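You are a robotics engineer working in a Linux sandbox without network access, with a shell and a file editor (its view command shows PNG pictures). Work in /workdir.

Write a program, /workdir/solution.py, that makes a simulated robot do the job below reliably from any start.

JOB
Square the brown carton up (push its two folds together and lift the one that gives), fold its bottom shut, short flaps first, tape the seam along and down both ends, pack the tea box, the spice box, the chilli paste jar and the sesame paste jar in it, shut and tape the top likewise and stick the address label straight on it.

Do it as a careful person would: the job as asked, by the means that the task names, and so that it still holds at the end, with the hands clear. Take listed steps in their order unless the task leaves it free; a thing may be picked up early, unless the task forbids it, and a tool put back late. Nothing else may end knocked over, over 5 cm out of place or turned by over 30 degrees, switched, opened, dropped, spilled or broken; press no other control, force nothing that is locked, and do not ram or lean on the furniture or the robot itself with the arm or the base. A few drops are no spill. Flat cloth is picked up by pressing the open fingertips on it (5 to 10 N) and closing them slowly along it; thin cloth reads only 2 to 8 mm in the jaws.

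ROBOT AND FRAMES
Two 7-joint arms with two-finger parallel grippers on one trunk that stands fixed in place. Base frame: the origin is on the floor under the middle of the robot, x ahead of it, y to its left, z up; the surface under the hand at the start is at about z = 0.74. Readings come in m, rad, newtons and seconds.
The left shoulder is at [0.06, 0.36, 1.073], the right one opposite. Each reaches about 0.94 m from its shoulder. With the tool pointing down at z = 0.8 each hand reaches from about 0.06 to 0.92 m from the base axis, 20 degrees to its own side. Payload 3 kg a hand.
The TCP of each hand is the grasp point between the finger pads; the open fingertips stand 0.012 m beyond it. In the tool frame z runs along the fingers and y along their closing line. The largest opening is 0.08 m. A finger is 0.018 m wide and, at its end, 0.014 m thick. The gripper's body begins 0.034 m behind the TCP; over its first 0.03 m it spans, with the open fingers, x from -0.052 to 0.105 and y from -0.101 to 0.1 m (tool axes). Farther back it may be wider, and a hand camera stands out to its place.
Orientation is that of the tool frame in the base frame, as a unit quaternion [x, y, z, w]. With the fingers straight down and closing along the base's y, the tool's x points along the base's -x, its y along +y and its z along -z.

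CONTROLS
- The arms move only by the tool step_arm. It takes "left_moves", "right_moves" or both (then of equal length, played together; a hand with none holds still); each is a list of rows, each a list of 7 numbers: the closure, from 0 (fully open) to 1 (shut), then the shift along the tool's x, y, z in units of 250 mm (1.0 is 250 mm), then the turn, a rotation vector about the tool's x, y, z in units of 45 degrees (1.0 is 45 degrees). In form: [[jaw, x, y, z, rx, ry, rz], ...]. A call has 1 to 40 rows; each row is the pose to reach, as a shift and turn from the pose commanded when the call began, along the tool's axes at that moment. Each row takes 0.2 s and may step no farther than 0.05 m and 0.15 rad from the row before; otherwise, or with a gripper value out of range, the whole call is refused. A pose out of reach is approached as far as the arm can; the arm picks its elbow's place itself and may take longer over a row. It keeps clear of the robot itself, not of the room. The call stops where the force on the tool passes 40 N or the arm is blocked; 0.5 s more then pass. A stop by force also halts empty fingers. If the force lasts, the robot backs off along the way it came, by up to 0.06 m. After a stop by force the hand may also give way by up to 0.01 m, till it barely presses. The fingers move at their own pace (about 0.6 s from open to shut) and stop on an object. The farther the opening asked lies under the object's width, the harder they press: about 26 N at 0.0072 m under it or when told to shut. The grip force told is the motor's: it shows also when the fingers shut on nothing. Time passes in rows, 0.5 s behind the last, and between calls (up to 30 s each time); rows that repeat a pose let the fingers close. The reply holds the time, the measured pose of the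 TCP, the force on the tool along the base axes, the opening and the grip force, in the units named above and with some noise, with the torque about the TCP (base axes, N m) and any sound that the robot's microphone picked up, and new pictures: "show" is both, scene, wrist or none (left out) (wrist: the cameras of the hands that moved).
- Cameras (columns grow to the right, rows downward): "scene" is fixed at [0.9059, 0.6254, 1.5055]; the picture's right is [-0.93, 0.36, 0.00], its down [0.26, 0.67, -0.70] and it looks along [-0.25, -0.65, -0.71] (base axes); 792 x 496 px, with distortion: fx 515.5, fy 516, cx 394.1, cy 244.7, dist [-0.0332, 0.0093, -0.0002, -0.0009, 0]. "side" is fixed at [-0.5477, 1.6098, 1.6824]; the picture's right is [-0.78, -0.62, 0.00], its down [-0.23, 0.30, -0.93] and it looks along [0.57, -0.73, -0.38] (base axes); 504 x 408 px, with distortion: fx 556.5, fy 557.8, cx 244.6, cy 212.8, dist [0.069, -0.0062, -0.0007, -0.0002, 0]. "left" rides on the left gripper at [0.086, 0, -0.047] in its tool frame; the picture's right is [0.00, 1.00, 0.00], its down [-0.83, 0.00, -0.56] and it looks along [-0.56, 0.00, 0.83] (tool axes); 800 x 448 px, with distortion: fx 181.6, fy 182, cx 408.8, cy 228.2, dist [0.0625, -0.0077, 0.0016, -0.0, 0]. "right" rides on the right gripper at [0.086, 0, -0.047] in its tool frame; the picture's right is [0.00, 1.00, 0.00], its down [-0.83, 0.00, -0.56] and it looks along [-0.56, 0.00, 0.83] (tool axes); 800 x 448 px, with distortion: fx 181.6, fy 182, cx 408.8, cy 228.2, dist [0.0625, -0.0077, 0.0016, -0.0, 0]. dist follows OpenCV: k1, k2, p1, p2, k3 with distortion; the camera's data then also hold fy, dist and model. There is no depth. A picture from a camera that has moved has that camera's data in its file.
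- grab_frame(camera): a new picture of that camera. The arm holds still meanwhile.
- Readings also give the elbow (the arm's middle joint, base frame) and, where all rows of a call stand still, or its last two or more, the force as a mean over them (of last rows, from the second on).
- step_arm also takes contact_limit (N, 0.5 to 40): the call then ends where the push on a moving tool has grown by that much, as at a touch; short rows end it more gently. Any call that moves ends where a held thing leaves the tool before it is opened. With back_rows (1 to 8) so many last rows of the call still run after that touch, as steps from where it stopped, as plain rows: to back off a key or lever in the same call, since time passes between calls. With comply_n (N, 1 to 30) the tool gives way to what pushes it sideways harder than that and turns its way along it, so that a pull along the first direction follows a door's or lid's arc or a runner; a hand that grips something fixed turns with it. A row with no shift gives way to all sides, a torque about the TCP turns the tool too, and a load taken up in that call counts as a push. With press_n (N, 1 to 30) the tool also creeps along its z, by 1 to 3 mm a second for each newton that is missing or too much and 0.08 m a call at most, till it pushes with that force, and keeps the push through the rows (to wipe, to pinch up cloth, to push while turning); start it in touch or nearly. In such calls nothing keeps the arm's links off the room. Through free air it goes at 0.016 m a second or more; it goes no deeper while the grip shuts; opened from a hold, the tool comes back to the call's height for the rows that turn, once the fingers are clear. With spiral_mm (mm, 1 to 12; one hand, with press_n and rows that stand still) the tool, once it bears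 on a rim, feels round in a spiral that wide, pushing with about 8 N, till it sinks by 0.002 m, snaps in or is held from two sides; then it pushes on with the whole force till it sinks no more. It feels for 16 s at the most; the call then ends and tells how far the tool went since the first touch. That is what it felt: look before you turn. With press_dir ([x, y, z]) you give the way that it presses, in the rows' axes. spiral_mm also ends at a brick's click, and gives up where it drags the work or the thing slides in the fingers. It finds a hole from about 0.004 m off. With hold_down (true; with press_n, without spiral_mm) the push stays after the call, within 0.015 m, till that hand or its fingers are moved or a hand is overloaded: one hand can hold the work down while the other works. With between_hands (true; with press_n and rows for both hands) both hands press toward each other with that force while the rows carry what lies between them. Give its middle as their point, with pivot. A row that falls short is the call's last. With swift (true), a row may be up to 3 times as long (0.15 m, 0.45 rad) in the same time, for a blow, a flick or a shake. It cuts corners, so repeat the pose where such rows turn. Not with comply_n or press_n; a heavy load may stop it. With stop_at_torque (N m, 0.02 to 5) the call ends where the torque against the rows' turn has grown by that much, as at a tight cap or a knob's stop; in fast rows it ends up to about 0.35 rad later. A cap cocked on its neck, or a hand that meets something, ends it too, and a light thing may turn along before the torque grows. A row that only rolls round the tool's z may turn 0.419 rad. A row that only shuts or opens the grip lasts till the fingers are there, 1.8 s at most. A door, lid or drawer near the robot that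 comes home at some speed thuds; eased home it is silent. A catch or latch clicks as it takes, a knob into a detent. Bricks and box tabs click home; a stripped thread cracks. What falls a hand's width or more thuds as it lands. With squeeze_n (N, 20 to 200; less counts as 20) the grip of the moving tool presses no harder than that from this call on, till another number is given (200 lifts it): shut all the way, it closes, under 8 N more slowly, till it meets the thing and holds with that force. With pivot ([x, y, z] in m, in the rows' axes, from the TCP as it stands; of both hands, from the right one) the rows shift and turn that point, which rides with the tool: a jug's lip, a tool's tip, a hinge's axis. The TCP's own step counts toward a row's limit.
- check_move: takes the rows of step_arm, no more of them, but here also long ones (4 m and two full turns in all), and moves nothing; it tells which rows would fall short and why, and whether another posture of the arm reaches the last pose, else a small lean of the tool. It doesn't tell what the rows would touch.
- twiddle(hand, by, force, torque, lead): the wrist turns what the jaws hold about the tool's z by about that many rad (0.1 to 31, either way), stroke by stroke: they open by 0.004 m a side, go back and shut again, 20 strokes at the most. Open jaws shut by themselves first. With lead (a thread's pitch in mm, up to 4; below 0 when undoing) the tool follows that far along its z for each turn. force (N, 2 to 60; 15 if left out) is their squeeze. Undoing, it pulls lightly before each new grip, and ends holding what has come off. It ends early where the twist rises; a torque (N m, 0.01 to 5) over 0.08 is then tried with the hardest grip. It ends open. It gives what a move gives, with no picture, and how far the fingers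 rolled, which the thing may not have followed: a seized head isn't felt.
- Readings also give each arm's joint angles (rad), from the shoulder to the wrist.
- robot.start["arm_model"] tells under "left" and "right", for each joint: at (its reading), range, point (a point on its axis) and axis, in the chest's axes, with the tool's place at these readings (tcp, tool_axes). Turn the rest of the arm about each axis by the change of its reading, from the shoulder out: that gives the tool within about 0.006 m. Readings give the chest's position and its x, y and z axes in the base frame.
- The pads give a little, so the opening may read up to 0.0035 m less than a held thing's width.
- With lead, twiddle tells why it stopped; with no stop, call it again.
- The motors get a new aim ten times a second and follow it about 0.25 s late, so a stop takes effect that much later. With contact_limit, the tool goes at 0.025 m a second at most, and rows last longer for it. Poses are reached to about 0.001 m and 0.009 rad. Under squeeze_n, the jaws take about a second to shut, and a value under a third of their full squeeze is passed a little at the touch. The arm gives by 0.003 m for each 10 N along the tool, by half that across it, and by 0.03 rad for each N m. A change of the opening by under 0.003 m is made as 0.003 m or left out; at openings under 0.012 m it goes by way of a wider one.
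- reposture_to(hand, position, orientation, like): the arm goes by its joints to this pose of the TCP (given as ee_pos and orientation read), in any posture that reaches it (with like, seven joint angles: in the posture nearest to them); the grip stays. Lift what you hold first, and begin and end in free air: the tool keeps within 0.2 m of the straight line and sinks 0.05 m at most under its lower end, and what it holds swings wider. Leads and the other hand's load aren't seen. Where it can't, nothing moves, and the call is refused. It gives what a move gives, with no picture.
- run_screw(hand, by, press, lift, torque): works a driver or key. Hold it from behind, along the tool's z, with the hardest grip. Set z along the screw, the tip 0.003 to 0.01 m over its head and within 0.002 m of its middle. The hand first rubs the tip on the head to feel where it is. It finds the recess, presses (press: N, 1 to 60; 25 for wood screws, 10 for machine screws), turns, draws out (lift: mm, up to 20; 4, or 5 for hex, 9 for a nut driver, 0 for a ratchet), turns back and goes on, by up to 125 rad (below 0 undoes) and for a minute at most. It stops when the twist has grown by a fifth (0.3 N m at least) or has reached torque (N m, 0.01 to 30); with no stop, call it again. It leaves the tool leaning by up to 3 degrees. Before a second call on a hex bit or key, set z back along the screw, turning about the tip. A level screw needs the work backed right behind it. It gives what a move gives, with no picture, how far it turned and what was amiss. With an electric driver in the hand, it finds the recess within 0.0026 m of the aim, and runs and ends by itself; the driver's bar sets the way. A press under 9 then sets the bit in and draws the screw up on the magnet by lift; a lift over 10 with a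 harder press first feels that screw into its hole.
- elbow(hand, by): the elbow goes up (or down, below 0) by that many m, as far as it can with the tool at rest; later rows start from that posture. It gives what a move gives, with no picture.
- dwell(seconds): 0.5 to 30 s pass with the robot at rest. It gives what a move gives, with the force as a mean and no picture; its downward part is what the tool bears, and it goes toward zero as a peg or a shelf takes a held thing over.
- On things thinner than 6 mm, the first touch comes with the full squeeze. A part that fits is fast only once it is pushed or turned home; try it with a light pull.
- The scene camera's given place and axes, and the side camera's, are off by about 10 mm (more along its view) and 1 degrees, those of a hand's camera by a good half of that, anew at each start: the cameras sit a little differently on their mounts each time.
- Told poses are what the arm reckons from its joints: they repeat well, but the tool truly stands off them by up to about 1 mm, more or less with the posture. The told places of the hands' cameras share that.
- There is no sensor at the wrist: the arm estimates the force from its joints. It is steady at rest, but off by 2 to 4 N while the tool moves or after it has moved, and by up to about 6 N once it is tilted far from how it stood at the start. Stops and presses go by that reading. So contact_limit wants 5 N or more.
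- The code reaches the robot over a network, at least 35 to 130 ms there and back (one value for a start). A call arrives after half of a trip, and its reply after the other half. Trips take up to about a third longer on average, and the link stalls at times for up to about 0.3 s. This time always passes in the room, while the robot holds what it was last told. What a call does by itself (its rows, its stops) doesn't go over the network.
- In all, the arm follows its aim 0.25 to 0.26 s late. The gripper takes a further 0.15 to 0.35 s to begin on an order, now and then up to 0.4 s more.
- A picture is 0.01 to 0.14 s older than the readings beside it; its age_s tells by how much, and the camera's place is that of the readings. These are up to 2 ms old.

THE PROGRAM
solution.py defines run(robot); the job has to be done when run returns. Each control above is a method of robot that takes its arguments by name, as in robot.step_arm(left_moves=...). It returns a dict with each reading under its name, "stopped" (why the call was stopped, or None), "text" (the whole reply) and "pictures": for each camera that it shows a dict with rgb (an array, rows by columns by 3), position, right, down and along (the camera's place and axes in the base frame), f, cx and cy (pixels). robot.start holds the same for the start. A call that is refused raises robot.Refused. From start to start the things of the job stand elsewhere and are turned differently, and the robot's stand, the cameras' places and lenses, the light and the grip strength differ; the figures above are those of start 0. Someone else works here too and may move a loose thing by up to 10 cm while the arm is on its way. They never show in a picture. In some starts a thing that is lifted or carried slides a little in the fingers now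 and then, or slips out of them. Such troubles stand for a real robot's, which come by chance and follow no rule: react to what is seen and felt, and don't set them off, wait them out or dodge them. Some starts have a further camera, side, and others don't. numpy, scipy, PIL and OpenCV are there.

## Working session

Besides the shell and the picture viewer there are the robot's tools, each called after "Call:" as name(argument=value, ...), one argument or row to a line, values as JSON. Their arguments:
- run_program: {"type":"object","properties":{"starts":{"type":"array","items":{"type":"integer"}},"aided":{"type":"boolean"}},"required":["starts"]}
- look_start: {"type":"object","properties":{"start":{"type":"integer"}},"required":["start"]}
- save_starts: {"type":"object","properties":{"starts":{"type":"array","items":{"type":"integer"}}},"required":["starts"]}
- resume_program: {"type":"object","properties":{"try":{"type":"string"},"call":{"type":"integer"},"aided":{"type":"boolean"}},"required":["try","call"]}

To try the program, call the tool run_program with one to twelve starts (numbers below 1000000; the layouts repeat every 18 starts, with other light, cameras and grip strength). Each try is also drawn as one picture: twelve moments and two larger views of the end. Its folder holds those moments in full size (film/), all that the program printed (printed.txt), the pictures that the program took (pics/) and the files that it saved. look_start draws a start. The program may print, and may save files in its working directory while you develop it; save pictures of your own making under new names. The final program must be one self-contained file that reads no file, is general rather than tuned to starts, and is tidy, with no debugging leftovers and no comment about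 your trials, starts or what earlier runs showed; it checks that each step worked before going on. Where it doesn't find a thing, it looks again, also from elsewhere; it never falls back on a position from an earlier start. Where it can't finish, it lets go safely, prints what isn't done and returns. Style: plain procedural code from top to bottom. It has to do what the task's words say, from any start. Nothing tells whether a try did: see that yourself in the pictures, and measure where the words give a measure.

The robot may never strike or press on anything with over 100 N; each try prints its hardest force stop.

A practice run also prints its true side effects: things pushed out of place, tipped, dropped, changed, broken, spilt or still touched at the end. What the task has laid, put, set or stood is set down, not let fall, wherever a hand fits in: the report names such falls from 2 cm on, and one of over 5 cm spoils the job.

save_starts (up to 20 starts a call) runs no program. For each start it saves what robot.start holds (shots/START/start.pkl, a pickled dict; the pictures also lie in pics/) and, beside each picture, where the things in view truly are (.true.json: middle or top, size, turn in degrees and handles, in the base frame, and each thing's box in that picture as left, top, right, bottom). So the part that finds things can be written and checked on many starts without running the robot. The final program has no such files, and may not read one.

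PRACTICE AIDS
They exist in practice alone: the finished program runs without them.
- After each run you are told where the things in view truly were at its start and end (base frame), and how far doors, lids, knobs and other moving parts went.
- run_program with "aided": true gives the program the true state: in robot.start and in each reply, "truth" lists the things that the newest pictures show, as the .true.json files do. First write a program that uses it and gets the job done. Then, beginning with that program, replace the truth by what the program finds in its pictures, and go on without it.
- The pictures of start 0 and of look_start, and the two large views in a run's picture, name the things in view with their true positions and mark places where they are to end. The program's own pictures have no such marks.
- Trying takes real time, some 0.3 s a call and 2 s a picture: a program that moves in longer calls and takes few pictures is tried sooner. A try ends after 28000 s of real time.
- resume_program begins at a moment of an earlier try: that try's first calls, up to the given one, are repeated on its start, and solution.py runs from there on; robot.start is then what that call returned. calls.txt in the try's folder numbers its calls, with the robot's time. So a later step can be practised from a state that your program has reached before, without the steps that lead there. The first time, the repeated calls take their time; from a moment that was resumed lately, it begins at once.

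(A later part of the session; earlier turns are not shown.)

View /workdir/runs/096_start62/film.png

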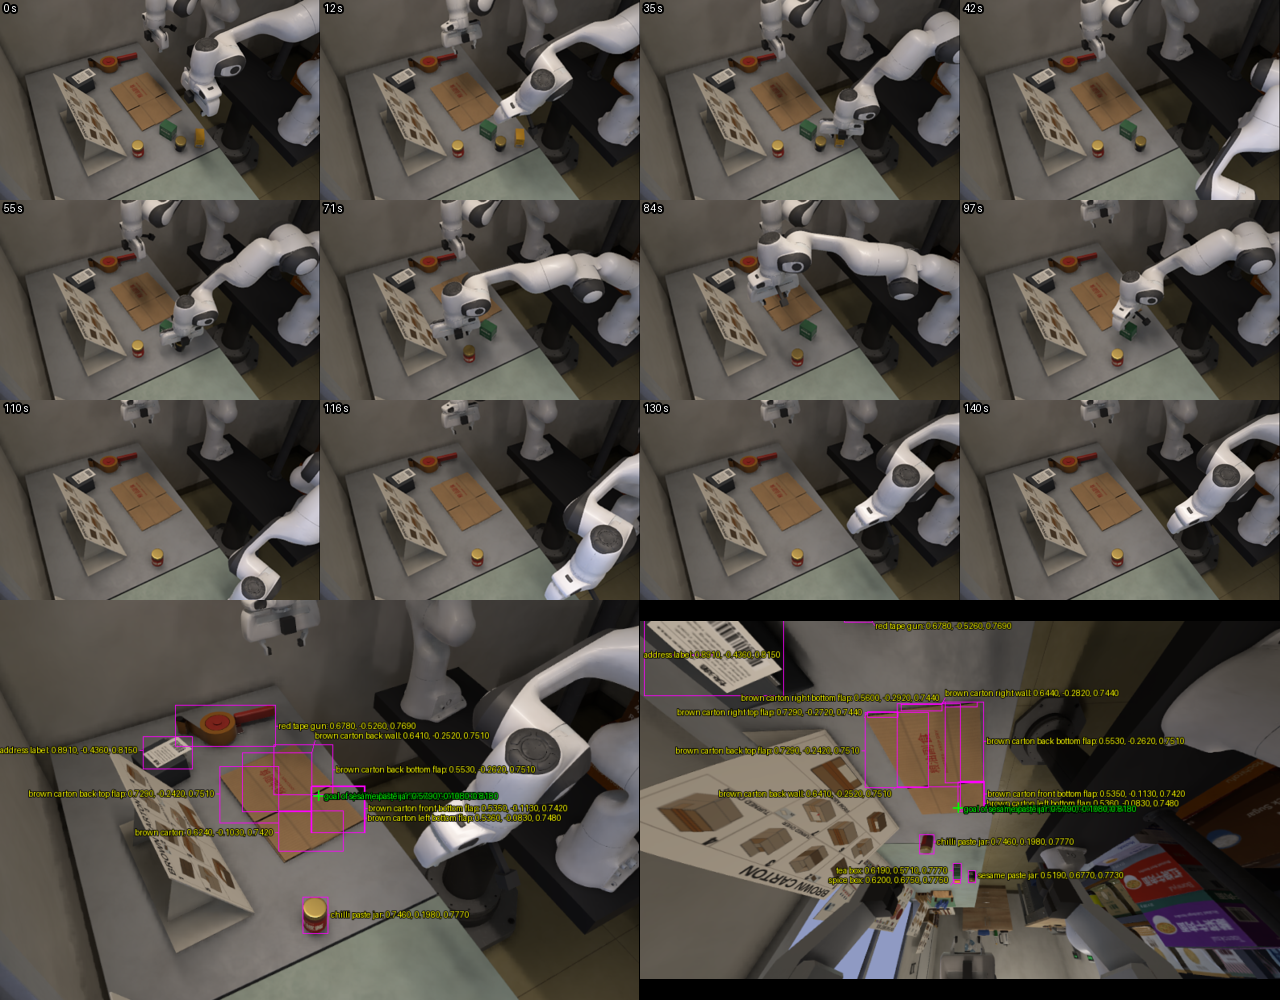

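```bash
cd /workdir && cp solution.py keep/final_096.py && cat src/e_steps.py | sed -n 1,290p
```

```text
# ---------------------------------------------------------------- looking round

def fingertips_on(point, normal, axes, jaw=1, gap=0):
    """The pose at which the fingertips stand gap off a surface with that outward normal."""
    gap += (0.054 - 0.04 * jaw) * abs(normal @ axes[:, 1]) + 0.0087 * abs(normal @ axes[:, 0])
    return point + gap * normal - 0.0123 * axes[:, 2], axes, jaw


def leaning(hand, yaw, lean):
    """Axes of a hand that reaches in from its own side with the fingers side by side and the camera outside."""
    return rot(Z, yaw) @ rot(X, -SIDE[hand] * lean) @ down(-90 * SIDE[hand])


def look_from_sides(around, height):
    views = look(**{hand: (vec(around[0] - 0.02, around[1] + 0.15 * SIDE[hand], height), leaning(hand, 0, 12), 0)
                    for hand in HANDS})
    for hand in HANDS:
        relax(hand)
    return views


def look_for(name, find, around, height):
    """Looks at a place from both sides till find() answers, higher up each time."""
    for rise in (0, 0.05, 0.1):
        found = find(look_from_sides(around[:2] - vec(rise, 0), height + rise))
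        if found is not None:
            return found
    raise RuntimeError(f'the {name} is not to be seen as it should be')


def survey():
    """Calibrates the cameras, finds all things, and picks the places to work at and to keep the goods."""
    move_both(lambda hand: at_height(aim(hand), max(1.04, aim(hand)[0][2])))
    views = []
    for rise in (0, 0.07):
        for x, y, z, lean, yaw in ((0.52, 0.23, 1.1, 0, 0), (0.66, 0.16, 1.04, 0, 85), (0.66, 0.19, 1.08, 0, 170),
                                   (0.6, 0.23, 1.04, 20, 90), (0.66, 0.22, 1.04, 0, 0)):
            views += look(**{hand: (vec(x - rise, side * y, z + rise), rot(X, -side * lean) @ down(-side * yaw), 0)
                             for hand, side in SIDE.items()})
        matches = match_features(views[-10:])
        calibrate(views[-10:], matches)
        balance(views)
        points = calibrate(views[-10:], matches, find_flat(views[-10:], (0.62, -0.05), 0.35))
        for view in views:
            update_view(view)
        places = {name: find_good(views, name, (0.65, 0.1), 0.45) for name in GOODS}
        places.update({'carton': find_flat(views, (0.62, -0.05), 0.35), 'tape gun': find_gun(views, (0.65, -0.25), 0.45),
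                       'label': find_label(views, (0.75, -0.25), 0.45)})
        missing = [name for name, pose in places.items() if pose is None]
        if not missing:
            break
    else:
        raise RuntimeError('not found: ' + ', '.join(missing))
    y = max(0.03, placed(np.vstack(GUN), places['tape gun'])[:, 1].max() + 0.4, places['label'][1] + 0.4)
    state['edge'] = find_table_edge(views, y)
    state['wall'] = min(-0.52, hand_points(gun_grasp(places['tape gun']))[:, 1].min() + 0.018)
    x = max(0.56, state['edge'] + 0.137)
    nearer = np.clip(0.6, x - 0.04, x + 0.02)
    state['spots'] = dict(crosswise=vec(x, y, 0), lengthwise=vec(x, y, -10),
                          taping=vec(nearer, max(0.03, y - 0.15), 70 * (0.575 - nearer)))
    state['spots']['gun'] = vec(min(nearer + 0.03, places['label'][0] - 0.26), state['spots']['taping'][1] - 0.21, 0, 0)
    front = max(0.48, find_table_edge(views, y + 0.6) + 0.075)
    state['bays'] = [vec(front + dx, y + dy) for dy in (0.645, 0.54) for dx in (0.1, 0)]
    board = points[(abs(points - [0.95, 0, TABLE + 0.17]) < [0.35, 0.3, 0.08]).all(1)]
    state['board'] = np.median(board[:, 0] - 0.36 * (board[:, 2] - TABLE)) if len(board) > 20 else np.inf
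    state['places'], state['gun start'] = places, drawn_in(places['tape gun'])


# ---------------------------------------------------------------- handling the goods

# How far a carried good stays over the table.
LIFT = 0.025


def jaw_for(width):
    return max(0.0, 1 - width / 0.08)


def hand_points(pose):
    """Points on the outside of the hand at this pose."""
    position, axes, jaw = pose
    half = 0.04 * (1 - jaw)
    points = [(x, side * (half + y), z) for side in (1, -1) for x in (-0.009, 0.009)
              for y, z in ((0, 0.012), (0.014, 0.012), (0, -0.015), (0.02, -0.015))]
    points += [(x, y, z) for x in (-0.03, 0.03) for y in np.linspace(-0.1, 0.1, 9) for z in (-0.04, -0.11)]
    points += [(x, y, z) for y in (-0.02, 0.02) for x, z in ((-0.053, -0.045), (0.095, -0.05), (0.115, -0.07))]
    return position + np.array(points) @ axes.T


def off_board(points):
    """How far the points are from the leaflet's board, which leans back."""
    return state['board'] + 0.36 * (points[:, 2] - TABLE) - points[:, 0] - 0.01


def clearance(name, points):
    """How far the points stay from the leaflet's board, the label's feeder, the carton and the other goods."""
    places = state['places']
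    carton = (state['carton']['pose'], vec(0.34, 0.28, 0.155)) if 'carton' in state else (places['carton'], vec(0.25, 0.36, 0.012))
    things = [(places[other], good_size(other, places[other])) for other in GOODS.keys() - {name}]
    gaps = [off_board(points)]
    for pose, size in things + [carton, (places['label'], vec(0.17, 0.12, 0.075))]:
        local = abs((points - placed(Z * size[2] / 2, pose)) @ rot(Z, pose[2]))
        if size[0] == size[1]:
            local[:, 0], local[:, 1] = np.hypot(local[:, 0], local[:, 1]), 0
        gaps.append((local - size / 2).max(1))
    return np.min(gaps)


def handy(hand, pose):
    """Whether the hand can take this pose and lift from there."""
    return max(stretch(hand, pose[0] + Z * rise, pose[1]) for rise in (0, 0.1)) < 0.709 and abs(twist(hand, *pose[:2])) < 145


def span_of(name, turn):
    """How wide the good is between fingers that are turned so far from its yaw."""
    return good_size(name, state['places'][name])[int(abs(wrap(turn, 180)) < 45)]


def grasps(hand, name, point, ways):
    """The grasps at a point of the good for those ways (turn, tilt) that are handy, the best first, each with its turn."""
    pose, options = state['places'][name], []
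    for turn, tilt in ways:
        span, skew = span_of(name, turn), abs(wrap(turn, 90)) * (span_of(name, 0) != span_of(name, 90))
        grasp = placed(point, pose), down(pose[2] + turn) @ rot(Y, tilt), jaw_for(span + 0.018 + skew / 1000)
        if handy(hand, grasp) and hand_points(grasp)[:, 2].min() > TABLE + 0.002:
            travel = np.degrees(Rotation.from_matrix(aim(hand)[1].T @ grasp[1]).magnitude())
            free = min(0.012, clearance(name, hand_points(grasp)))
            options.append((abs(tilt) + skew + travel / 12 + 600 * span - 6000 * free, grasp, turn))
    return [option[1:] for option in sorted(options, key=lambda option: option[0])]


def top_grasps(hand, name, depth, across_only, slant=48):
    """Grasps from above that reach depth down the good and lean by slant at most."""
    length, width, height = good_size(name, state['places'][name])
    turns = range(0, 360, 10 if length == width else 180 if across_only else 90)
    tilts = [way * tilt for tilt in (0, 10, 18, 25, 32, 40, 48) for way in (1, -1) if tilt <= slant]
    return grasps(hand, name, Z * (height - depth), [(turn, tilt) for turn in turns for tilt in tilts])


def far_grasps(hand, name):
    """Grasps askew and short of the middle, for a good that is barely in reach. It turns to fit the fingers."""
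    pose = state['places'][name]
    top, inward = Z * (good_size(name, pose)[2] - 0.013), rot(Z, bearing(hand, pose) - pose[2]) @ -X
    ways = [(turn, tilt) for turn in range(0, 360, 5) for tilt in (48, -48) if 'jar' in name or not 30 < abs(wrap(turn, 180)) < 75]
    return [option for inset in (0.01, 0.022) for option in grasps(hand, name, top + inward * inset, ways)]


def seek(hand, name, find):
    """Finds a thing that isn't where it was, looking from farther off and from several sides."""
    around = state['places'][name]
    beyond = np.linalg.norm(around[:2] - [0.06, 0.36 * SIDE[hand]]) - 0.7
    for back, yaw in ((0.05, 0), (0.12, -60), (0.12, 50)):
        spot = vec(*around[:2], 1.08) - rot(Z, bearing(hand, around)) @ X * max(back, beyond)
        pose = find(look(**{hand: (spot, down(yaw * SIDE[hand]), 0)}), around)
        if pose is not None:
            state['places'][name] = pose
            return
    raise RuntimeError(f'the {name} is not to be found')


def find_anew(name):
    """Finds a good that has fallen or been moved, and sees from two sides how it rests."""
    seek('left', name, lambda views, around: find_fallen(views, name, around, 0.3))
    around = state['places'][name]
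    views = [view for yaw in (0, -90) for view in look(left=(placed((-0.07, 0, 0.19), (*around[:2], yaw)), down(yaw), 0))]
    pose = find_fallen(views, name, around, 0.05)
    if pose is not None:
        state['places'][name] = pose
    return state['places'][name]


def carry(hand, name, path, **options):
    """Moves a hand with the good it holds. Tells whether that is still in the fingers."""
    width = opening(hand)
    stopped = try_move(**{hand: path}, **options)
    state['places'][name] = vec(*aim(hand)[0][:2], *state['places'][name][2:])
    return not stopped and opening(hand) > width - 0.008


def low_route(hand, name, goal):
    """Waypoints that carry a lifted good to just over the goal, close to the table wherever nothing is in the way."""
    rows = [aim(hand)] + interpolate({hand: route(hand, shifted(goal, Z * LIFT))}, 0.15, 0.7)[hand]
    rises = []
    for pose in rows:
        points = np.vstack([hand_points(pose), drum(*pose[0][:2], 0.042, TABLE + LIFT, TABLE + 0.06)])
        rises.append(max((0, 0.07, 0.145), key=lambda rise: min(0.008, clearance(name, points + Z * rise))))
    return [within_reach(hand, shifted(pose, Z * max(rises[max(0, index - 1):index + 2]))) for index, pose in enumerate(rows)]


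def lift_good(hand, name, grasp, span):
    """Grips a good where it is span wide and lifts it. Tells whether that worked."""
    move(**{hand: route(hand, at_height(grasp, max(TABLE + 0.11, grasp[0][2] + 0.05)))})
    if not try_move(**{hand: grasp}, speed=0.025, contact_limit=10):
        try_move(**{hand: shifted(grasp, 0, 1)}, hold=3, squeeze_n=20)
    if abs(opening(hand) - span) < 0.007 and carry(hand, name, shifted(grasp, Z * LIFT, 1), speed=0.07):
        return True
    move(**{hand: [(None, None, grasp[2])] * 4 + [within_reach(hand, at_height(grasp, TABLE + 0.17))]})
    return False


def park(hand):
    """Takes an empty hand up and to its own side."""
    move(**{hand: within_reach(hand, at_height(aim(hand), TABLE + 0.25))})
    move(**{hand: route(hand, (vec(0.55, 0.3 * SIDE[hand], 1.06), leaning(hand, 0, 12), 0))})


def put_right(name):
    """Turns a fallen good up by a quarter. One that lies awkwardly or stands out of the left hand's reach is moved first."""
    pose = state['places'][name]
    length, _, height = good_size(name, pose)
    slanting = grasps('left', name, vec(length / 2 - 0.016, 0, height - 0.021), [(0, 45), (180, -30)] if pose[3] else [])
    plans = [('left', option, 90) for option in slanting if clearance(name, hand_points(option[0])) > 0.005]
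    plans += [(hand, option, 0) for hand in HANDS for option in top_grasps(hand, name, 0.021, True)[:3]]
    plans += [(hand, option, 0) for hand in HANDS for option in far_grasps(hand, name)[:3]]
    spots = level_grid(np.arange(max(state['edge'] + 0.08, state['bays'][1][0]), 0.85, 0.03), np.arange(-0.2, state['bays'][0][1], 0.03), TABLE)
    for hand, (grasp, across), roll in plans:
        yaw, space, reach = (-90, 0.13, 0.66) if hand == 'left' else (pose[2], 0.055, 0.8)
        turn = rot(Z, yaw) @ rot(Y, -roll) @ rot(Z, -pose[2])
        for spot in sorted(spots.reshape(-1, 3), key=lambda spot: np.linalg.norm(spot[:2] - pose[:2])):
            end = spot + Z * (length if roll else height) / 2 + turn @ (grasp[0] - placed(Z * height / 2, pose)), turn @ grasp[1], 1
            around = np.vstack([drum(0, 0, radius, 0, 0.05) for radius in np.linspace(0.02, space, 4)]) + spot
            if np.linalg.norm(spot[:2] - [0.06, 0.36]) < reach and handy(hand, end) and clearance(name, np.vstack([around, hand_points(end)])) > 0.005:
                if hand == 'right':
                    park('left')
                move(**{hand: route(hand, within_reach(hand, at_height(grasp, TABLE + 0.2)))})
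                if (lift_good(hand, name, grasp, span_of(name, across))
                        and carry(hand, name, [shifted(row, Z * 0.015) for row in low_route(hand, name, end)])):
                    set_down(hand, name, end)
                park(hand)
                return find_anew(name)
    raise RuntimeError(f'the {name} is out of reach')


def pick_good(name, *way):
    """Takes a good with the left hand, once a close look shows it at rest. Returns the grasp and the good's turn in it."""
    for _ in range(12):
        around, options = state['places'][name], top_grasps('left', name, *way)
        if around[3] or not options:
            put_right(name)
            continue
        move(left=route('left', within_reach('left', at_height(shifted(options[0][0], 0, 0), max(aim('left')[0][2] - 0.05, TABLE + 0.15)))))
        pose = find_good(look(left=at_height(shifted(options[0][0], 0, 0), TABLE + 0.125)), name, around, 0.05)
        if pose is None:
            pose = find_anew(name)
        state['places'][name] = pose
        for grasp, turn in top_grasps('left', name, *way)[:1]:
            if np.linalg.norm((pose - around)[:2]) < 0.01 and not pose[3]:
                if lift_good('left', name, grasp, span_of(name, turn)):
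                    return grasp, turn
                find_anew(name)
    raise RuntimeError(f'the {name} does not stay in the fingers')


def set_down(hand, name, pose):
    """Lowers the held good till it stands, lets go and lifts the hand away. Tells whether it was held all the way."""
    held = carry(hand, name, shifted(pose, Z * 0.015), speed=0.08)
    if held:
        try_move(**{hand: pose}, speed=0.025, contact_limit=7)
    jaw = jaw_for(opening(hand) + 0.009)
    move(**{hand: [(None, None, jaw)] * 3 + [shifted(pose, Z * 0.11, jaw)]}, speed=0.15)
    return held


def clear_goods():
    """Stands the goods aside, out of the way of the arms, the freest and leftmost first."""
    def ease(name):
        room = [clearance(name, hand_points(grasp)) for grasp, _ in top_grasps('left', name, 0.016, False)[:1]]
        return min(0.012, sum(room)), state['places'][name][1]

    waiting = state.setdefault('waiting', list(GOODS))
    for _ in range(12):
        name, bay = max(waiting, key=ease), state['bays'][-len(waiting)]
        grasp, turn = pick_good(name, 0.016, False)
        yaw = state['places'][name][2] + turn
        wide = turn % 180 == 90 and 'box' in name
        poses = {goal: (vec(*bay, grasp[0][2]), rot(Z, goal - yaw) @ grasp[1], 1) for goal in (-90, 0, 90, 180)}
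        goal = min(poses, key=lambda goal: (-min(0.004, clearance(name, hand_points(shifted(poses[goal], 0, grasp[2])))),
                                            wide != (goal % 180 == 0), abs(wrap(goal - yaw)) + 90 * (goal > 0)))
        if carry('left', name, low_route('left', name, poses[goal])) and set_down('left', name, poses[goal]):
            state['places'][name] = vec(*bay, goal - turn, 0)
            waiting.remove(name)
        else:
            find_anew(name)
        if not waiting:
            return
    raise RuntimeError('the goods could not be stood aside')
```

```bash
cd /workdir && cat runs/096_start62/calls.txt | cut -c1-150 | sed -n 25,66p; ls runs/096_start62/pics | tr '\n' ' '; cat off.py; grep -n "def find_fallen" -B75 -A45 src/d_things.py
```

```text
25 65.4 s step_arm
26 67.6 s step_arm
27 71.4 s step_arm
28 72.4 s step_arm
29 75.4 s step_arm
30 78.0 s step_arm
31 81.0 s step_arm
32 83.9 s step_arm
33 85.3 s step_arm
34 88.6 s reposture_to
35 92.1 s reposture_to
36 94.2 s step_arm
37 96.0 s step_arm
38 97.4 s step_arm
39 100.2 s step_arm
40 102.4 s step_arm
41 103.4 s step_arm
42 107.6 s step_arm
43 108.4 s step_arm
44 109.6 s step_arm
45 112.0 s step_arm
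46 114.8 s step_arm
47 116.4 s step_arm
48 118.2 s reposture_to
49 119.1 s reposture_to
50 120.9 s step_arm
51 122.5 s step_arm
52 123.4 s reposture_to
53 124.4 s reposture_to
54 126.4 s step_arm
55 128.0 s step_arm
56 128.9 s reposture_to
57 129.8 s reposture_to
58 131.4 s step_arm
59 133.0 s step_arm
60 133.9 s reposture_to
61 134.9 s reposture_to
62 136.5 s step_arm
63 138.1 s step_arm
64 139.0 s reposture_to
65 140.0 s reposture_to
000_left.json 000_left.png 000_right.json 000_right.png 000_scene.json 000_scene.png 000_side.json 000_side.png 002_left.json 002_left.png 002_right.json 002_right.png 003_left.json 003_left.png 003_right.json 003_right.png 005_left.json 005_left.png 005_right.json 005_right.png 006_left.json 006_left.png 006_right.json 006_right.png 008_left.json 008_left.png 008_right.json 008_right.png 011_left.json 011_left.png 024_left.json 024_left.png 037_left.json 037_left.png 038_left.json 038_left.png 039_left.json 039_left.png 041_left.json 041_left.png 049_left.json 049_left.png import glob, json, pickle, time, sys, os
from PIL import Image
for f in sorted(glob.glob('/workdir/src/[a-g]_*.py')): exec(compile(open(f).read(), f, 'exec'))
np.set_printoptions(precision=4, suppress=True, linewidth=200)
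def pic(path):
    c = json.load(open(path.replace('.png', '.json'))); c['rgb'] = np.array(Image.open(path).convert('RGB')); return c
def survey_views(s):
    d = f'/workdir/runs/026_start{s}'
    out = pickle.load(open(d + '/o.pkl', 'rb'))
    state['mount'] = {h: np.zeros(6) for h in HANDS}
    views = []; T = {}
    for f, (tr, poses) in zip(sorted(glob.glob(d + '/pics/*_left.png')), out):
        r = {'pictures': {h: pic(f.replace('left', h)) for h in HANDS}}
        for h in HANDS: r.update({h + '_ee_pos': poses[h][0], h + '_orientation': Rotation.from_matrix(poses[h][1]).as_quat(), h + '_width': .08})
        state['reply'] = r; views += take_views(HANDS)
        T.update({t['name']: t for t in tr})
    return views, T
STARTS = [18, 19, 20, 21, 25, 27, 28, 30, 31, 32, 33, 35]
def save(ims, cols, name='a.jpg', sc=1):
    ims = [np.uint8(np.clip(i if i.ndim == 3 else np.dstack([i] * 3), 0, 255)) for i in ims]
    if sc != 1: ims = [cv2.resize(i, None, fx=sc, fy=sc, interpolation=cv2.INTER_AREA if sc < 1 else cv2.INTER_CUBIC) for i in ims]
    h = max(i.shape[0] for i in ims); w = max(i.shape[1] for i in ims)
    W = np.zeros((h * ((len(ims) + cols - 1) // cols), w * cols, 3), 'uint8')
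    for k, i in enumerate(ims): W[h * (k // cols):h * (k // cols) + i.shape[0], w * (k % cols):w * (k % cols) + i.shape[1]] = i
    Image.fromarray(W).save('/workdir/pics/' + name, quality=88); print(W.shape)
def overlay(view, solids, colours, span=4, pad=25, size=400):
    e, n = find_outline(view, solids, colours, span)
    p = project(view, np.vstack(solids)); lo = np.clip(p.min(0) - pad, 0, [790, 440]).astype(int); hi = np.clip(p.max(0) + pad, lo + 8, [800, 448]).astype(int)
    k = size / max(hi - lo)
    im = cv2.resize(np.uint8(255 * (view['rgb'][lo[1]:hi[1], lo[0]:hi[0]] / 255) ** .75 * (.6 + .4 * view['clear'][lo[1]:hi[1], lo[0]:hi[0], None])), None, fx=k, fy=k, interpolation=cv2.INTER_CUBIC)
    f = lambda q: np.int32((q - lo + .5) * k)
    for s in solids: cv2.polylines(im, [cv2.convexHull(f(project(view, s)))], True, (0, 255, 255), 1)
    for q in e[:, 5:]: cv2.circle(im, tuple(map(int, f(q))), 2, (255, 0, 255), -1)
    return im
def ready(s):
    views, T = survey_views(s); state['mount'] = pickle.load(open('/workdir/mounts.pkl', 'rb'))[s]; views = views[2:]
    for v in views: update_view(v)
    balance(views)
    from truth import truth
    return views, {**truth(s % 18), **T}
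def tp(t, dy=0): return vec(*t['centre'][:2], t['yaw'] + dy)
def abv(v, p):
    c = sample(v, v['rgb'], np.array([[p]]))[0, 0]; i = c / state['grey'][v['hand']] + .04
    return '%d,%d,%d=%.2f %.2f %.1f' % (*c, np.log(i[0] / i[1]), np.log(i[1] / i[2]), i.max())
def at_call(run, *calls):
    """views of these calls of a run; state is that of the last one"""
    d = sorted(glob.glob(f'/workdir/runs/{run}*'))[-1]; R = pickle.load(open(d + '/replies.pkl', 'rb')); views = []
    for n in calls:
        r, s = R[n]; state.update(pickle.loads(s)); hands = [h for h in HANDS if h in r['pictures']]
        for h in hands:
            k = [m for m in sorted(R) if h in R[m][0]['pictures']]; fs = sorted(glob.glob(f'{d}/pics/*_{h}.png'), key=lambda f: int(os.path.basename(f).split('_')[0]))[-len(k):]
            r['pictures'][h]['rgb'] = np.array(Image.open(fs[k.index(n)]).convert('RGB'))
        state['reply'] = r; views += take_views(hands)
    return views
def true(name): return next((t for t in state['reply'].get('truth', []) if t['name'] == name), None)
1-
2-
3-# Goods: length, width (across which they are gripped), height, and the colours of body, top and outline.
4-GOODS = {
5-    'tea box': (0.070, 0.048, 0.075, 'green', 'green', 'green'),
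6-    'spice box': (0.062, 0.040, 0.070, 'yellowish', 'yellow', 'yellowish'),
7-    'chilli paste jar': (0.054, 0.054, 0.074, 'red', 'gold glare', 'reddish yellowish glare'),
8-    'sesame paste jar': (0.052, 0.052, 0.066, 'black', 'gold glare', 'black yellowish glare'),
9-}
10-FLOOR = 0.008
11-# How a good can rest: upright, its top toward the yaw with a narrow or a broad side up, or upside down.
12-RESTS = [np.eye(3), rot(Y, 90), rot(Y, 90) @ rot(Z, 90), rot(Y, 180)]
13-
14-
15-def good_solid(name):
16-    length, width, height = GOODS[name][:3]
17-    if length == width:
18-        return drum(0, 0, width / 2, 0, height)
19-    return block((-length / 2, -width / 2, 0), (length / 2, width / 2, height))
20-
21-
22-def good_size(name, pose):
23-    return abs(RESTS[int(pose[3])]).round() @ GOODS[name][:3]
24-
25-
26-def on_good(name, points, pose):
27-    """Points of the good that rests at pose (x, y, yaw, rest)."""
28-    return placed((points - Z * GOODS[name][2] / 2) @ RESTS[int(pose[3])].T + Z * good_size(name, pose)[2] / 2, pose)
29-
30-
31-def fit_good(views, name, place, rest):
32-    """Poses near a place at which the outline of the good in this rest fits, each with the share that is confirmed."""
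33-    outline, solid = GOODS[name][5], good_solid(name)
34-    core = on_good(name, 0.9 * solid + 0.1 * solid.mean(0), (0, 0, 0, rest))
35-    core[:, 2] = (2 * (core[:, 2] - TABLE)).round(2) / 2
36-    guesses = [search(views, [(outline, core)], place, 0.03, range(turn, turn + 45, 9), 0.003)[0]
37-               for turn in range(0, 1 if 'jar' in name and rest in (0, 3) else 180, 45)]
38-    return [fit(views, lambda values: [on_good(name, solid, (*values, rest))], outline, guess, (0.02, 0.02, 30), (12, 8, 5, 3))
39-            for guess in guesses]
40-
41-
42-def find_good(views, name, around, reach):
43-    """Pose of an upright good, its length along the yaw, or None. A whole pose given as around is tried as well."""
44-    length, width, height, body, top, outline = GOODS[name]
45-    solid = good_solid(name)
46-    probes = [(top, np.vstack([solid[1::2] * [scale, scale, 1] for scale in (0.6, 0.9)])), (body, solid[1::2] * [0.7, 0.7, 0.25]),
47-              ('grey', drum(0, 0, 0.055, height, height)[::4])]
48-    for place, score in candidates(views, probes, around, reach, [0] if length == width else range(0, 180, 10), 0.003):
49-        fits = [fit(views, lambda values: [placed(solid, values)], outline, guess, (0.02, 0.02, 20),
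50-                    (8, 5, 3, 3) if len(views) > 1 else (12, 12, 8, 5, 3, 3)) for guess in (place, around[:3]) if len(guess) == 3]
51-        pose, share = best_of(fits if best_of(fits)[1] > 0.65 else fits + fit_good(views, name, place, 0))
52-        state['note'] = score, share
53-        if score > 0.4 and share > 0.5:
54-            return vec(*pose, 0)
55-    return None
56-
57-
58-def right_way_up(views, name, pose):
59-    """From -1 to 1, how much more a jar's lid or a box's bar codes show where they should than at the other end."""
60-    length, width, height = GOODS[name][:3]
61-    if length == width:
62-        colours, marks = 'gold brass glare', drum(0, 0, width / 2 - 0.002, height - 0.009, height - 0.002)
63-        normals = unit(marks * [1, 1, 0] + Z * 0.02)
64-    else:
65-        colours = 'grey'
66-        marks = np.vstack([block((-length / 2, -y, 0.15 * height), (length / 2, y, 0.3 * height)) for y in np.linspace(0.001, 0.012, 6)])
67-        normals = unit(marks * X)
68-    points, opposite = (on_good(name, each, pose)[None] for each in (marks, marks * [1, 1, -1] + Z * height))
69-    contrasts = []
70-    for view in views:
71-        facing = ((on_good(name, marks + normals, pose) - points) * unit(view['camera'][0] - points)).sum(-1) > 0.2
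72-        contrasts += list((agreement([view], colours, points) - agreement([view], colours, opposite))[facing])
73-    return sum(contrasts) / (len(contrasts) + 1)
74-
75-
76:def find_fallen(views, name, around, reach):
77-    """Pose of a good that may rest on any of its sides, or None."""
78-    probes = [(GOODS[name][3].replace('ish', ''), drum(0, 0, 0.012, 0.02, 0.035)), ('grey brown', drum(0, 0, 0.08, 0.03, 0.03))]
79-    fits = []
80-    for place, score in candidates(views, probes, around, reach, [0]):
81-        for rest in range(4 * (score > 0.4)):
82-            for pose, share in fit_good(views, name, place, rest):
83-                for each in (vec(*pose, rest), vec(*pose + Z * 180, rest)):
84-                    fits.append((each, share + 0.4 * right_way_up(views, name, each) + score / 2 + 0.05 * (rest == 0)))
85-    state['note'] = [max((f[1] for f in fits if f[0][3] == r), default=0) for r in range(4)]
86-    return best_of(fits + [(None, 0.85)])[0]
87-
88-
89-def find_packed(views, name, around, reach):
90-    """Pose of a good that stands upright in the carton, by its top, or None."""
91-    colours = GOODS[name][4].replace('gold', 'brass').replace('yellow', 'amber')
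92-    top = good_solid(name)[1::2] + Z * FLOOR
93-    probes = [(colours, np.vstack([top * [scale, scale, 1] for scale in (0.4, 0.85)]))]
94-    for pose, score in candidates(views, probes, around, reach, range(0, 180, 10), 0.003):
95-        pose, share = fit(views, lambda values: [placed(top, values)], colours, pose, (0.01, 0.01, 10), (8, 5, 3, 3))
96-        state['note'] = score, share
97-        if score > 0.6 and share > 0.5 and all(np.linalg.norm(pose[:2] - state['places'][other][:2]) > 0.03 for other in state['packed']):
98-            return vec(*pose, 0)
99-    return None
100-
101-
102-def find_flat(views, around, reach):
103-    """Pose of the flat carton's middle; at yaw 0 its bottom flaps point at the robot."""
104-    inside = level_grid(np.linspace(-0.118, 0.118, 6), np.linspace(-0.173, 0.173, 8), 0.01).reshape(-1, 3)
105-    pose, score = search(views, [('brown', inside)], around, reach, range(-90, 90, 3))
106-    writing = level_grid(np.linspace(-0.02, 0.03, 20), np.linspace(-0.13, -0.02, 40), 0.0125)
107-    redness = [1 - agreement(views, 'brown', placed(writing, pose + [0, 0, turn])).mean() for turn in (0, 180)]
108-    pose[2] = wrap(pose[2] + 180 * np.argmax(redness))
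109-    sheets = [block((-0.126, -0.03, 0), (0.126, 0.18, 0.0033)), block((-0.122, -0.18, 0.003), (0.122, -0.03, 0.006)),
110-              block((-0.122, 0.03, 0.007), (0.122, 0.18, 0.009)), block((-0.126, -0.18, 0.009), (0.126, 0.03, 0.0125))]
111-    pose, share = fit(views, lambda values: [placed(sheet, values) for sheet in sheets], 'brown', pose, (0.02, 0.02, 10))
112-    state['note'] = score, share, *redness
113-    return pose if score > 0.6 and share > 0.4 else None
114-
115-
116-# The tape gun's handle and roll, as it lies on its side.
117-GUN = [np.vstack([block((-0.151, -0.028, 0.016), (-0.03, -0.006, 0.042)), block((-0.151, -0.025, 0.013), (-0.03, -0.009, 0.045))]),
118-       drum(0.037, 0.0095, 0.0538, 0.004, 0.054)]
119-# How it can rest, as a turn and the height of its middle: on that side, on the other, or on edge with its roll down or up.
120-GUN_RESTS = [(np.eye(3), 0.029), (rot(X, 180), 0.029), (rot(Y, -21.3) @ rot(X, -90), 0.049), (rot(Y, -6.8) @ rot(X, 90), 0.046)]
121-
```

View /workdir/runs/096_start68/film.png

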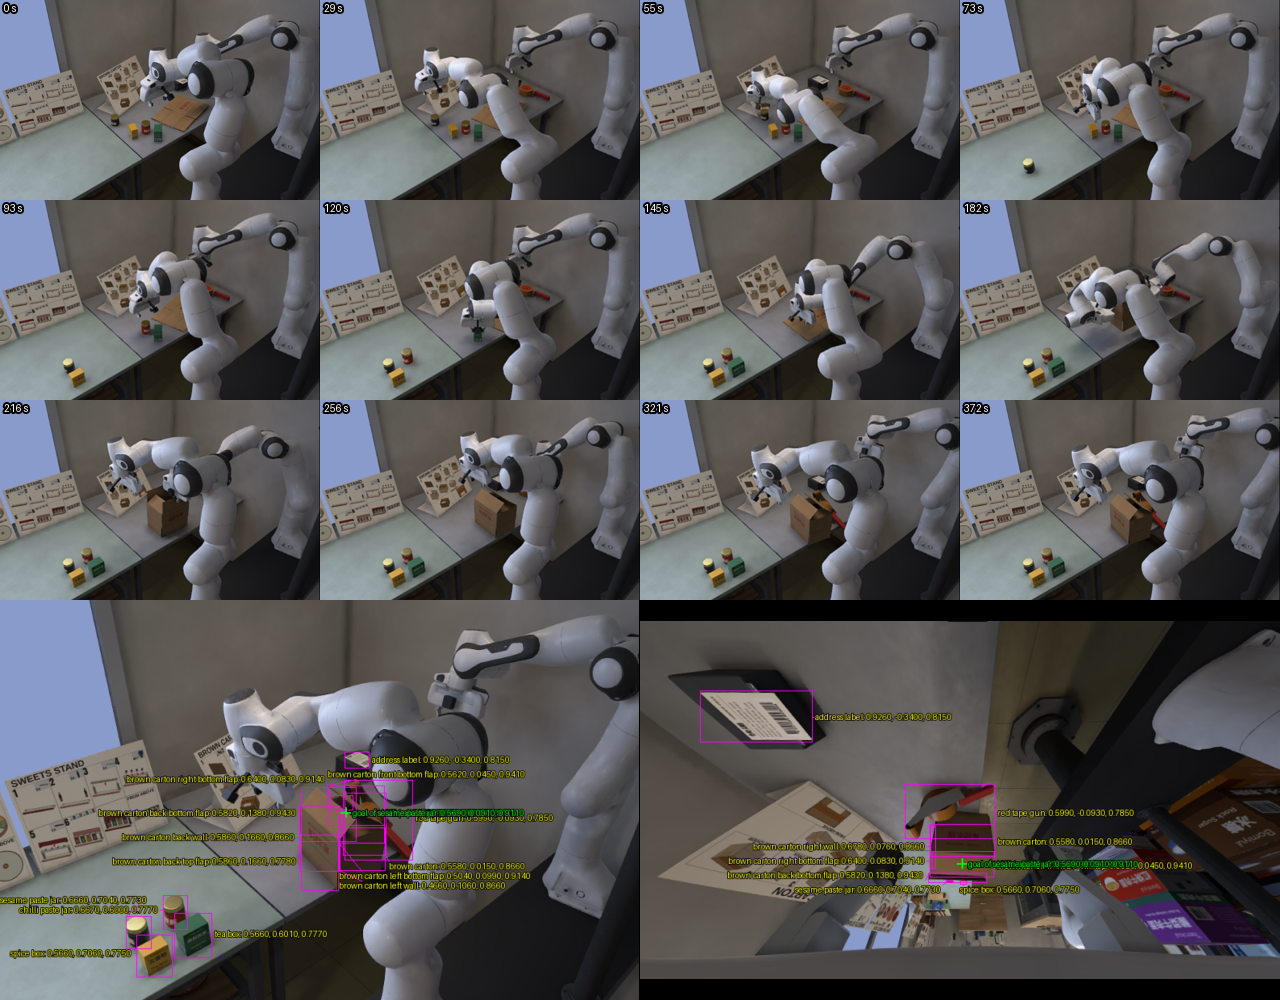

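```bash
cd /workdir && sed -n 1,340p src/g_tape.py
```

```text
# ---------------------------------------------------------------- fetching the tape gun

GUN_OUTLINE = np.vstack([GUN[0], GUN[1][::5], block((0.1, -0.064, 0.004), (0.153, -0.03, 0.054)), [(-0.09, -0.017, 0.03)]])


def room(points):
    """How far the points stay from the carton, the label's feeder, the leaflet's board and a wall on the right."""
    gaps = [off_board(points), points[:, 1] - state['wall']]
    for pose, middle, size in ((state['places']['label'], X * 0.018, (0.07, 0.06, 0.075)),
                               (state['carton']['pose'], X * 0, (0.112, 0.08, state['carton']['middle'] + 0.11))):
        gaps.append((abs((points - placed(middle, pose)) @ rot(Z, pose[2])) - size).max(1))
    return np.min(gaps)


def slides_free(points, by):
    return min(room(points + by * share) for share in np.linspace(0.1, 1, 10)) > min(room(points), 0.005) - 0.005


def reachable(pose, hand='right'):
    """Whether the hand can take this pose, with room for itself, the wrist and the forearm."""
    if stretch(hand, *pose[:2]) > 0.712 or abs(twist(hand, *pose[:2])) > 145:
        return False
    wrist = pose[0] - 0.207 * pose[1][:, 2]
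    arm = wrist + level_grid(np.linspace(-0.2, 0.04, 7), (-0.07, 0, 0.07), -0.07).reshape(-1, 3) @ rot(Z, bearing(hand, wrist)).T
    return min(room(hand_points(pose)), room(arm)) > -0.006


def gun_grasp(pose):
    """The hand leans back so that the handle's end rests under the camera and the gun cannot swivel."""
    return placed((-0.042, -0.017, 0.029), pose), down(pose[2]) @ rot(Y, -15), 1


def drawn_in(pose):
    """Where the gun comes to lie when the fingers of a hand that has to keep off a wall close on it."""
    return pose + vec(0, np.clip(state['wall'] - hand_points(gun_grasp(pose))[:, 1].min(), 0, 0.018), 0, 0)


def holds_gun():
    return aim('right')[2] == 1 and 0.017 < opening('right') < 0.04


def lies_handy(pose):
    """Whether the gun can be taken for taping as it lies, and carried low to its spot beside the carton."""
    pose = drawn_in(pose)
    if pose[3] or abs(wrap(pose[2])) > 40 or not reachable(gun_grasp(pose)):
        return False
    points, way = np.vstack([on_gun(GUN_OUTLINE, pose), hand_points(gun_grasp(pose))]) + Z * 0.03, state['spots']['gun'] - pose
    return slides_free(points, X * way[0]) and slides_free(points + X * way[0], Y * way[1])


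def end_grasp(pose):
    """A grasp at the handle's end from which the gun can be carried hanging, or None."""
    point = on_gun((-0.129, -0.017, 0.029), pose) - Z * 0.005
    grasps = [(point, down(pose[2] + turn) @ rot(Y, tilt), 0.4) for tilt in (0, 15, -15, 30, -30) for turn in (0, 180)]
    way = (state['spots']['gun'][:3] + vec(0.03, -0.06, 0) - point) * [1, 1, 0]
    return next(filter(reachable, grasps), None) if slides_free(on_gun(GUN_OUTLINE[GUN_OUTLINE[:, 0] < 0.05], pose), way) else None


def look_at_gun():
    """Finds the gun from above, till it is seen at rest."""
    for _ in range(5):
        around = state['places']['tape gun']
        near, far = (placed((-0.075, -0.017, 0.17), around), down(around[2]), 0), (vec(around[0] - 0.07, around[1], TABLE + 0.29), down(), 0)
        pose = find_gun(look(right=near if lies_handy(around) else far), around, 0.2)
        if pose is None:
            move(right=at_height(aim('right'), TABLE + 0.29))
            seek('right', 'tape gun', lambda views, place: find_gun(views, place, 0.45))
            continue
        state['places']['tape gun'] = pose
        if np.linalg.norm((pose - around)[:2]) < 0.03 and pose[3] == around[3]:
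            state['wall'] = min(state['wall'], on_gun(GUN_OUTLINE, pose)[:, 1].min())
            return pose
        move(right=at_height(aim('right'), TABLE + 0.29))
    raise RuntimeError('the tape gun is not to be seen')


def drag_holds(pose):
    """The ways in which a hand can drag the lying gun: with shut fingers on its top or, reaching out, by its handle."""
    holds = []
    for hand in HANDS[::-1]:
        outward = rot(Z, bearing(hand, pose)) @ -Y
        holds += [(0, hand, fingertips_on(on_gun((0.03, -0.01, 0.029), pose) + Z * 0.021, Z, lean @ down(yaw)))
                  for lean in (np.eye(3), rot(X, -8), rot(X, 8), rot(outward, 10)) for yaw in (0, -45, 45, -90, 90)]
        holds += [(lean, hand, (on_gun((x, -0.017, 0.029), pose) + Z * 0.005, rot(axis, lean) @ down(pose[2] + turn), 0.2))
                  for lean in (10, 20, 30, 45) for axis in (outward, -SIDE[hand] * X) for x in (-0.06, -0.13) for turn in (0, 180)]
    return [(hand, hold) for _, hand, hold in sorted(holds, key=lambda entry: entry[0])
            if reachable(hold, hand) and hand_points(hold)[:, 2].min() > TABLE]


def make_room():
    """Shifts the carton away from a gun that lies right beside it."""
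    x, y, _ = look_at_carton()['pose']
    if room(on_gun(GUN_OUTLINE, state['places']['tape gun'])) < 0.06:
        swing_carton(vec(x, min(y + 0.1, state['bays'][-1][1] - 0.28), 0))


def drag_gun(pose):
    """Slides a gun that lies awkwardly the shortest way to where it can be taken, or else as near to its spot as can be."""
    outline, holds = on_gun(GUN_OUTLINE, pose), drag_holds(pose)

    def cost(by):
        takeable = all(lies_handy(end) or end_grasp(end) for end in (pose + vec(*by, 0) * share for share in (1, 0.7)))
        return np.linalg.norm(by) if takeable else 1 + np.linalg.norm((pose - state['spots']['gun'])[:2] + by[:2])

    shifts = [by for by in level_grid(*[np.linspace(-0.36, 0.36, 25)] * 2, 0).reshape(-1, 3)
              if pose[0] + by[0] > state['edge'] + 0.05 and np.linalg.norm(by) > 0.02 and slides_free(outline, by)]
    for by in sorted(shifts, key=cost):
        for hand, hold in holds:
            if all(reachable(shifted(hold, by * share), hand) for share in np.linspace(1, 0.2, 5)):
                park(HANDS[hand == 'left'])
                descend(hold, 0.02 * (hold[2] == 1), hand)
                move(**{hand: [shifted(hold, 0, 1)] * 5 + [shifted(hold, by, 1)] * 2 + [shifted(hold, by)] * 4}, speed=0.04, squeeze_n=20)
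                state['places']['tape gun'] = pose + vec(*by, 0)
                return rise() if hand == 'right' else park(hand)
    make_room()
    raise RuntimeError('the tape gun lies out of reach')


def tip_gun(pose):
    """Takes a gun that stands on edge by its roll, carries it to its spot and eases it over onto its side."""
    foot, spot = on_gun((0.037, 0.0095, 0.029), pose) * [1, 1, 0] + Z * TABLE, placed((0.04, 0, 0), state['spots']['gun'])
    for turn, tilt in ((0, -15), (180, -35), (0, 0), (180, -20), (0, -35)):
        grasp = foot + Z * 0.088, rot(Z, pose[2]) @ rot(Y, tilt) @ down(turn), 0

        def tipped(angle, rise):
            edge, axes = spot + vec(0, -0.029, rise), rot(Z, -pose[2] - turn) @ grasp[1]
            return edge + rot(X, angle) @ vec(0, 0.029, 0.088), rot(X, angle) @ axes, 1

        if reachable(grasp):
            descend(grasp)
            move(right=shifted(grasp, 0, 1), hold=5, squeeze_n=200)
            try_move(right=within_reach('right', shifted(grasp, Z * 0.04, 1)), speed=0.08)
            state['places']['tape gun'] = state['spots']['gun'] + vec(0, -0.08, 0, 1)
            try_move(right=route('right', shifted(tipped(0, 0.04), -Y * 0.06)) + [tipped(0, 0.008), tipped(25, 0.006), tipped(50, 0.004)], speed=0.08)
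            accept_pose('right')
            move(right=[(None, None, 0)] * 4 + [shifted(aim('right'), aim('right')[1][:, 2] * -0.07, 0)], speed=0.05)
            return move(right=(spot + vec(0, -0.1, 0.29), down(), 0))
    raise RuntimeError('the tape gun stands out of reach')


def off_wall(pose):
    """How far the right elbow has to swing inward for the hand to work at this pose."""
    return np.interp(pose[0][1] - state['wall'], (0.12, 0.22), (30, 0))


def descend(pose, gap=0, hand='right'):
    """Brings a hand from above to gap over a pose, slowly where a wall may be near."""
    aside = Y * max(0, state['wall'] + 0.13 - pose[0][1])
    move(**{hand: route(hand, within_reach(hand, at_height(shifted(pose, aside), aim(hand)[0][2]))) + [shifted(pose, aside + Z * 0.1)]})
    reposture(hand, aim(hand), off_wall(pose))
    move(**{hand: [shifted(pose, Z * 0.06), shifted(pose, Z * gap)]}, speed=0.05)


def rise(height=0.29):
    """Opens the right hand and takes it up and off the wall."""
    start = aim('right')
    aside = Y * max(0, state['wall'] + 0.13 - start[0][1])
    move(right=[(None, None, 0.4)] * 4 * holds_gun() + [shifted(start, Z * 0.02)[:2], shifted(start, Z * 0.07, 0.4)], speed=0.08)
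    move(right=within_reach('right', at_height(shifted(start, aside, 0.4), TABLE + height)))


def lay_gun_right(pose):
    """Lifts the gun by the end of its handle, so that it swivels and hangs, and lays it right side up beside the carton."""
    grasp, spot = end_grasp(pose), state['spots']['gun']
    hanging = within_reach('right', (grasp[0] + Z * 0.3, down(heading(grasp[1])), 1))

    def laying(x, y, z, tilt):
        return on_gun((x - 0.129, y - 0.017, z), spot), rot(Y, -tilt) @ down(heading(grasp[1]) - pose[2] + 180 * pose[3]), 1

    descend(grasp)
    move(right=shifted(grasp, 0, 1), hold=5, squeeze_n=20)
    if (carry_gun([shifted(grasp, Z * 0.1, 1), hanging], speed=0.08)
            and carry_gun(laying(0.16, -0.04, 0.32, 0)[:1], speed=0.15)
            and carry_gun(route('right', laying(0.16, -0.04, 0.32, 0)) + [laying(0.16, 0, 0.31, 35)])
            and carry_gun([laying(0.09, 0, 0.28, 30), laying(0.02, 0, 0.24, 0), laying(0, 0, 0.038, -5)], speed=0.06)):
        state['places']['tape gun'] = spot
    rise()
    relax('right')


def carry_gun(path, **options):
    """Moves the right hand with the gun. Tells whether that is still in the fingers; if not, it is looked for there."""
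    stopped = holds_gun() and try_move(right=path, **options)
    if not holds_gun():
        state['places']['tape gun'] = vec(*aim('right')[0][:2], 0, 1)
    elif stopped:
        raise RuntimeError(stopped)
    return holds_gun()


def gun_over(pose, height, nod=0):
    """The right hand's pose that holds the gun on its side over a place on the table, its handle raised by nod."""
    offset, turn = state['held']
    axes = rot(Z, pose[2]) @ rot(Y, nod) @ turn.T
    return placed(Z * (height + 0.153 * sin(nod)), pose) - axes @ offset, axes, 1


def low_way(pose):
    """Waypoints close over the table from the gun's place to its spot beside the carton, round the label's feeder.

    Near the robot the hand stands upright, or else the forearm would swing out sideways.
    """
    spot = state['spots']['gun']
    return [gun_over(pose, 0.035), gun_over((spot[0], *pose[1:]), 0.03, 15), gun_over(spot, 0.03, 15)]


def settle_elbow(inward):
    """Sets the right elbow while the gun is held over its spot."""
    if carry_gun(gun_over(state['spots']['gun'], 0.045, 15)):
        reposture('right', aim('right'), inward)


def pick_gun():
    """Takes the gun by its handle and holds it beside the carton. Its place and axes in the hand are state['held']."""
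    position, axes, _ = gun_grasp((0, 0, 0))
    state['held'] = axes.T @ (Z * TABLE - position), axes.T
    for _ in range(10):
        pose = look_at_gun()
        taken = drawn_in(pose)
        state.setdefault('gun home', taken if lies_handy(pose) else state['gun start'])
        if lies_handy(pose):
            descend(shifted(gun_grasp(taken), 0, jaw_for(0.048 + 2 * (taken - pose)[1])))
            try_move(right=gun_grasp(taken), hold=6, squeeze_n=200)
            state['handle'] = opening('right')
            if abs(state['handle'] - 0.022) < 0.005 and carry_gun(low_way(taken)):
                return
            rise()
        elif pose[3] > 1:
            tip_gun(pose)
        elif end_grasp(pose):
            lay_gun_right(pose)
        else:
            drag_gun(pose)
    raise RuntimeError('the tape gun could not be taken')


def return_gun():
    """Lays the gun back where it was taken, and takes it up anew if it ends elsewhere."""
    home = state['gun home']
    for _ in range(4):
        settle_elbow(off_wall(gun_grasp(home)))
        if carry_gun(low_way(home)[:0:-1]) and carry_gun([gun_over(home, 0.035), gun_over(home, 0.012)], speed=0.07):
            try_move(right=gun_over(home, 0.001), speed=0.02, contact_limit=12)
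            state['places']['tape gun'] = home
        rise(0.17 if holds_gun() else 0.29)
        miss = look_at_gun() - home
        if np.linalg.norm(miss[:2]) < 0.025 and abs(wrap(miss[2])) < 12 and not miss[3]:
            move(right=at_height(aim('right'), TABLE + 0.29))
            del state['gun home']
            return
        pick_gun()
    raise RuntimeError('the tape gun could not be laid back')


# ---------------------------------------------------------------- taping

# The roller's middle on the gun, and its distance from the carton's middle on an end wall and from the top on the seam.
ROLLER, ON_WALL, ON_SEAM = vec(0.1415, -0.051, 0.029), 0.1205, 0.0115
# How far the tape goes down the end walls: nearly to the other seam's tape.
TAPE_END = -0.049


def roller_at(x, z, pitch, wedge=0):
    """The right hand's pose that brings the roller to that point over the seam, the gun pointing down by pitch.

    The hand is turned on by wedge about its fingers.
    """
    offset, turn = state['held']
    axes = rot(Z, state['carton']['pose'][2]) @ rot(Y, pitch) @ rot(X, 90) @ turn.T
    return on_carton(x, 0, z) - axes @ (offset + turn @ ROLLER), axes @ rot(Z, wedge), 1


def beside_carton(x, pitch):
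    return shifted(roller_at(x, -state['carton']['middle'], pitch), -Y * 0.15)


def raising_way():
    """Waypoints that turn the gun from level over its spot to upright beside the carton.

    It nods before it rolls, which keeps the elbow off a wall on the right.
    """
    spot = state['spots']['gun']
    return [gun_over(spot, 0.06, 40), beside_carton(spot[0] + 0.11 - state['carton']['pose'][0], 60)]


def inspect_gun():
    """Brings the gun behind the carton and sees with the left camera how it sits in the right hand."""
    settle_elbow(0)
    move(right=raising_way() + [beside_carton(0.145, 88), roller_at(0.14, TAPE_END, 92)])
    views = look(left=(on_carton(0.08, 0.2, 0.15), leaning('left', 0, 40), 0))
    views += look(left=(on_carton(-0.04, 0.12, 0.15), rot(Z, -25) @ rot(Y, -40) @ down(), 0))
    position, axes = measured('right')
    offset, turn = state['held']

    def held(values):
        return vec(values[0], 0, values[1]) + rot(Y, values[2]) @ offset, rot(Y, values[2]) @ turn

    def shape(values):
        return [position + (held(values)[0] + part @ held(values)[1].T) @ axes.T for part in GUN]

    values, share = fit(views, shape, 'reddish yellowish', np.zeros(3), (0.005, 0.005, 5), (14, 8, 4, 3))
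    print('gun in hand', np.round(values * [1000, 1000, 1], 1), round(share, 2))
    state['held'] = held(values)
    if share < 0.4:
        raise RuntimeError('the tape gun does not sit right in the hand')


def wedging():
    """The angle by which the handle stands askew between the fingers, as their opening tells."""
    return np.interp(opening('right') - state['handle'], (0.0007, 0.002, 0.01), (0, 9, 31))


def press_wall(end, z, pitch, askew=0):
    """Presses the roller on an end wall with about 6 N, and returns the x and the wedge that keep it so.

    The fingers give way to it, and hold the more the farther the handle has wedged them apart.
    """
    move(right=roller_at(end * (ON_WALL + 0.003), z, pitch, askew), speed=0.03, hold=1)
    give = np.clip(0.3 / state['reply']['right_finger_force'] - 0.0083, 0.0009, 0.0046)
    wedge, free = end * (1 + give / 0.00037), force('right')[0]
    for x in end * np.arange(ON_WALL, ON_WALL - 0.022, -0.0035):
        move(right=roller_at(x, z, pitch, wedge), speed=0.02, turn=0.15, hold=1)
        if opening('right') > state['handle'] + give - 0.0004 or end * (force('right')[0] - free) > 7:
            return x, wedge
    raise RuntimeError('the roller does not bear on the carton')


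def press_seam(x, pitch, askew):
    """Feels for the carton's top with the roller, which tells how far the gun has slid along its handle."""
    move(right=roller_at(x, 0.023, pitch, askew), speed=0.03)
    if not try_move(right=roller_at(x, 0.001, pitch, askew), speed=0.008, contact_limit=6) or not holds_gun():
        raise RuntimeError('the roller does not meet the seam')
    slid = aim('right')[0][2] - roller_at(x, ON_SEAM, pitch, askew)[0][2]
    print('slid', round(1000 * slid, 1), round(askew, 1))
    offset, turn = state['held']
    state['held'] = offset + turn @ X * slid, turn
```

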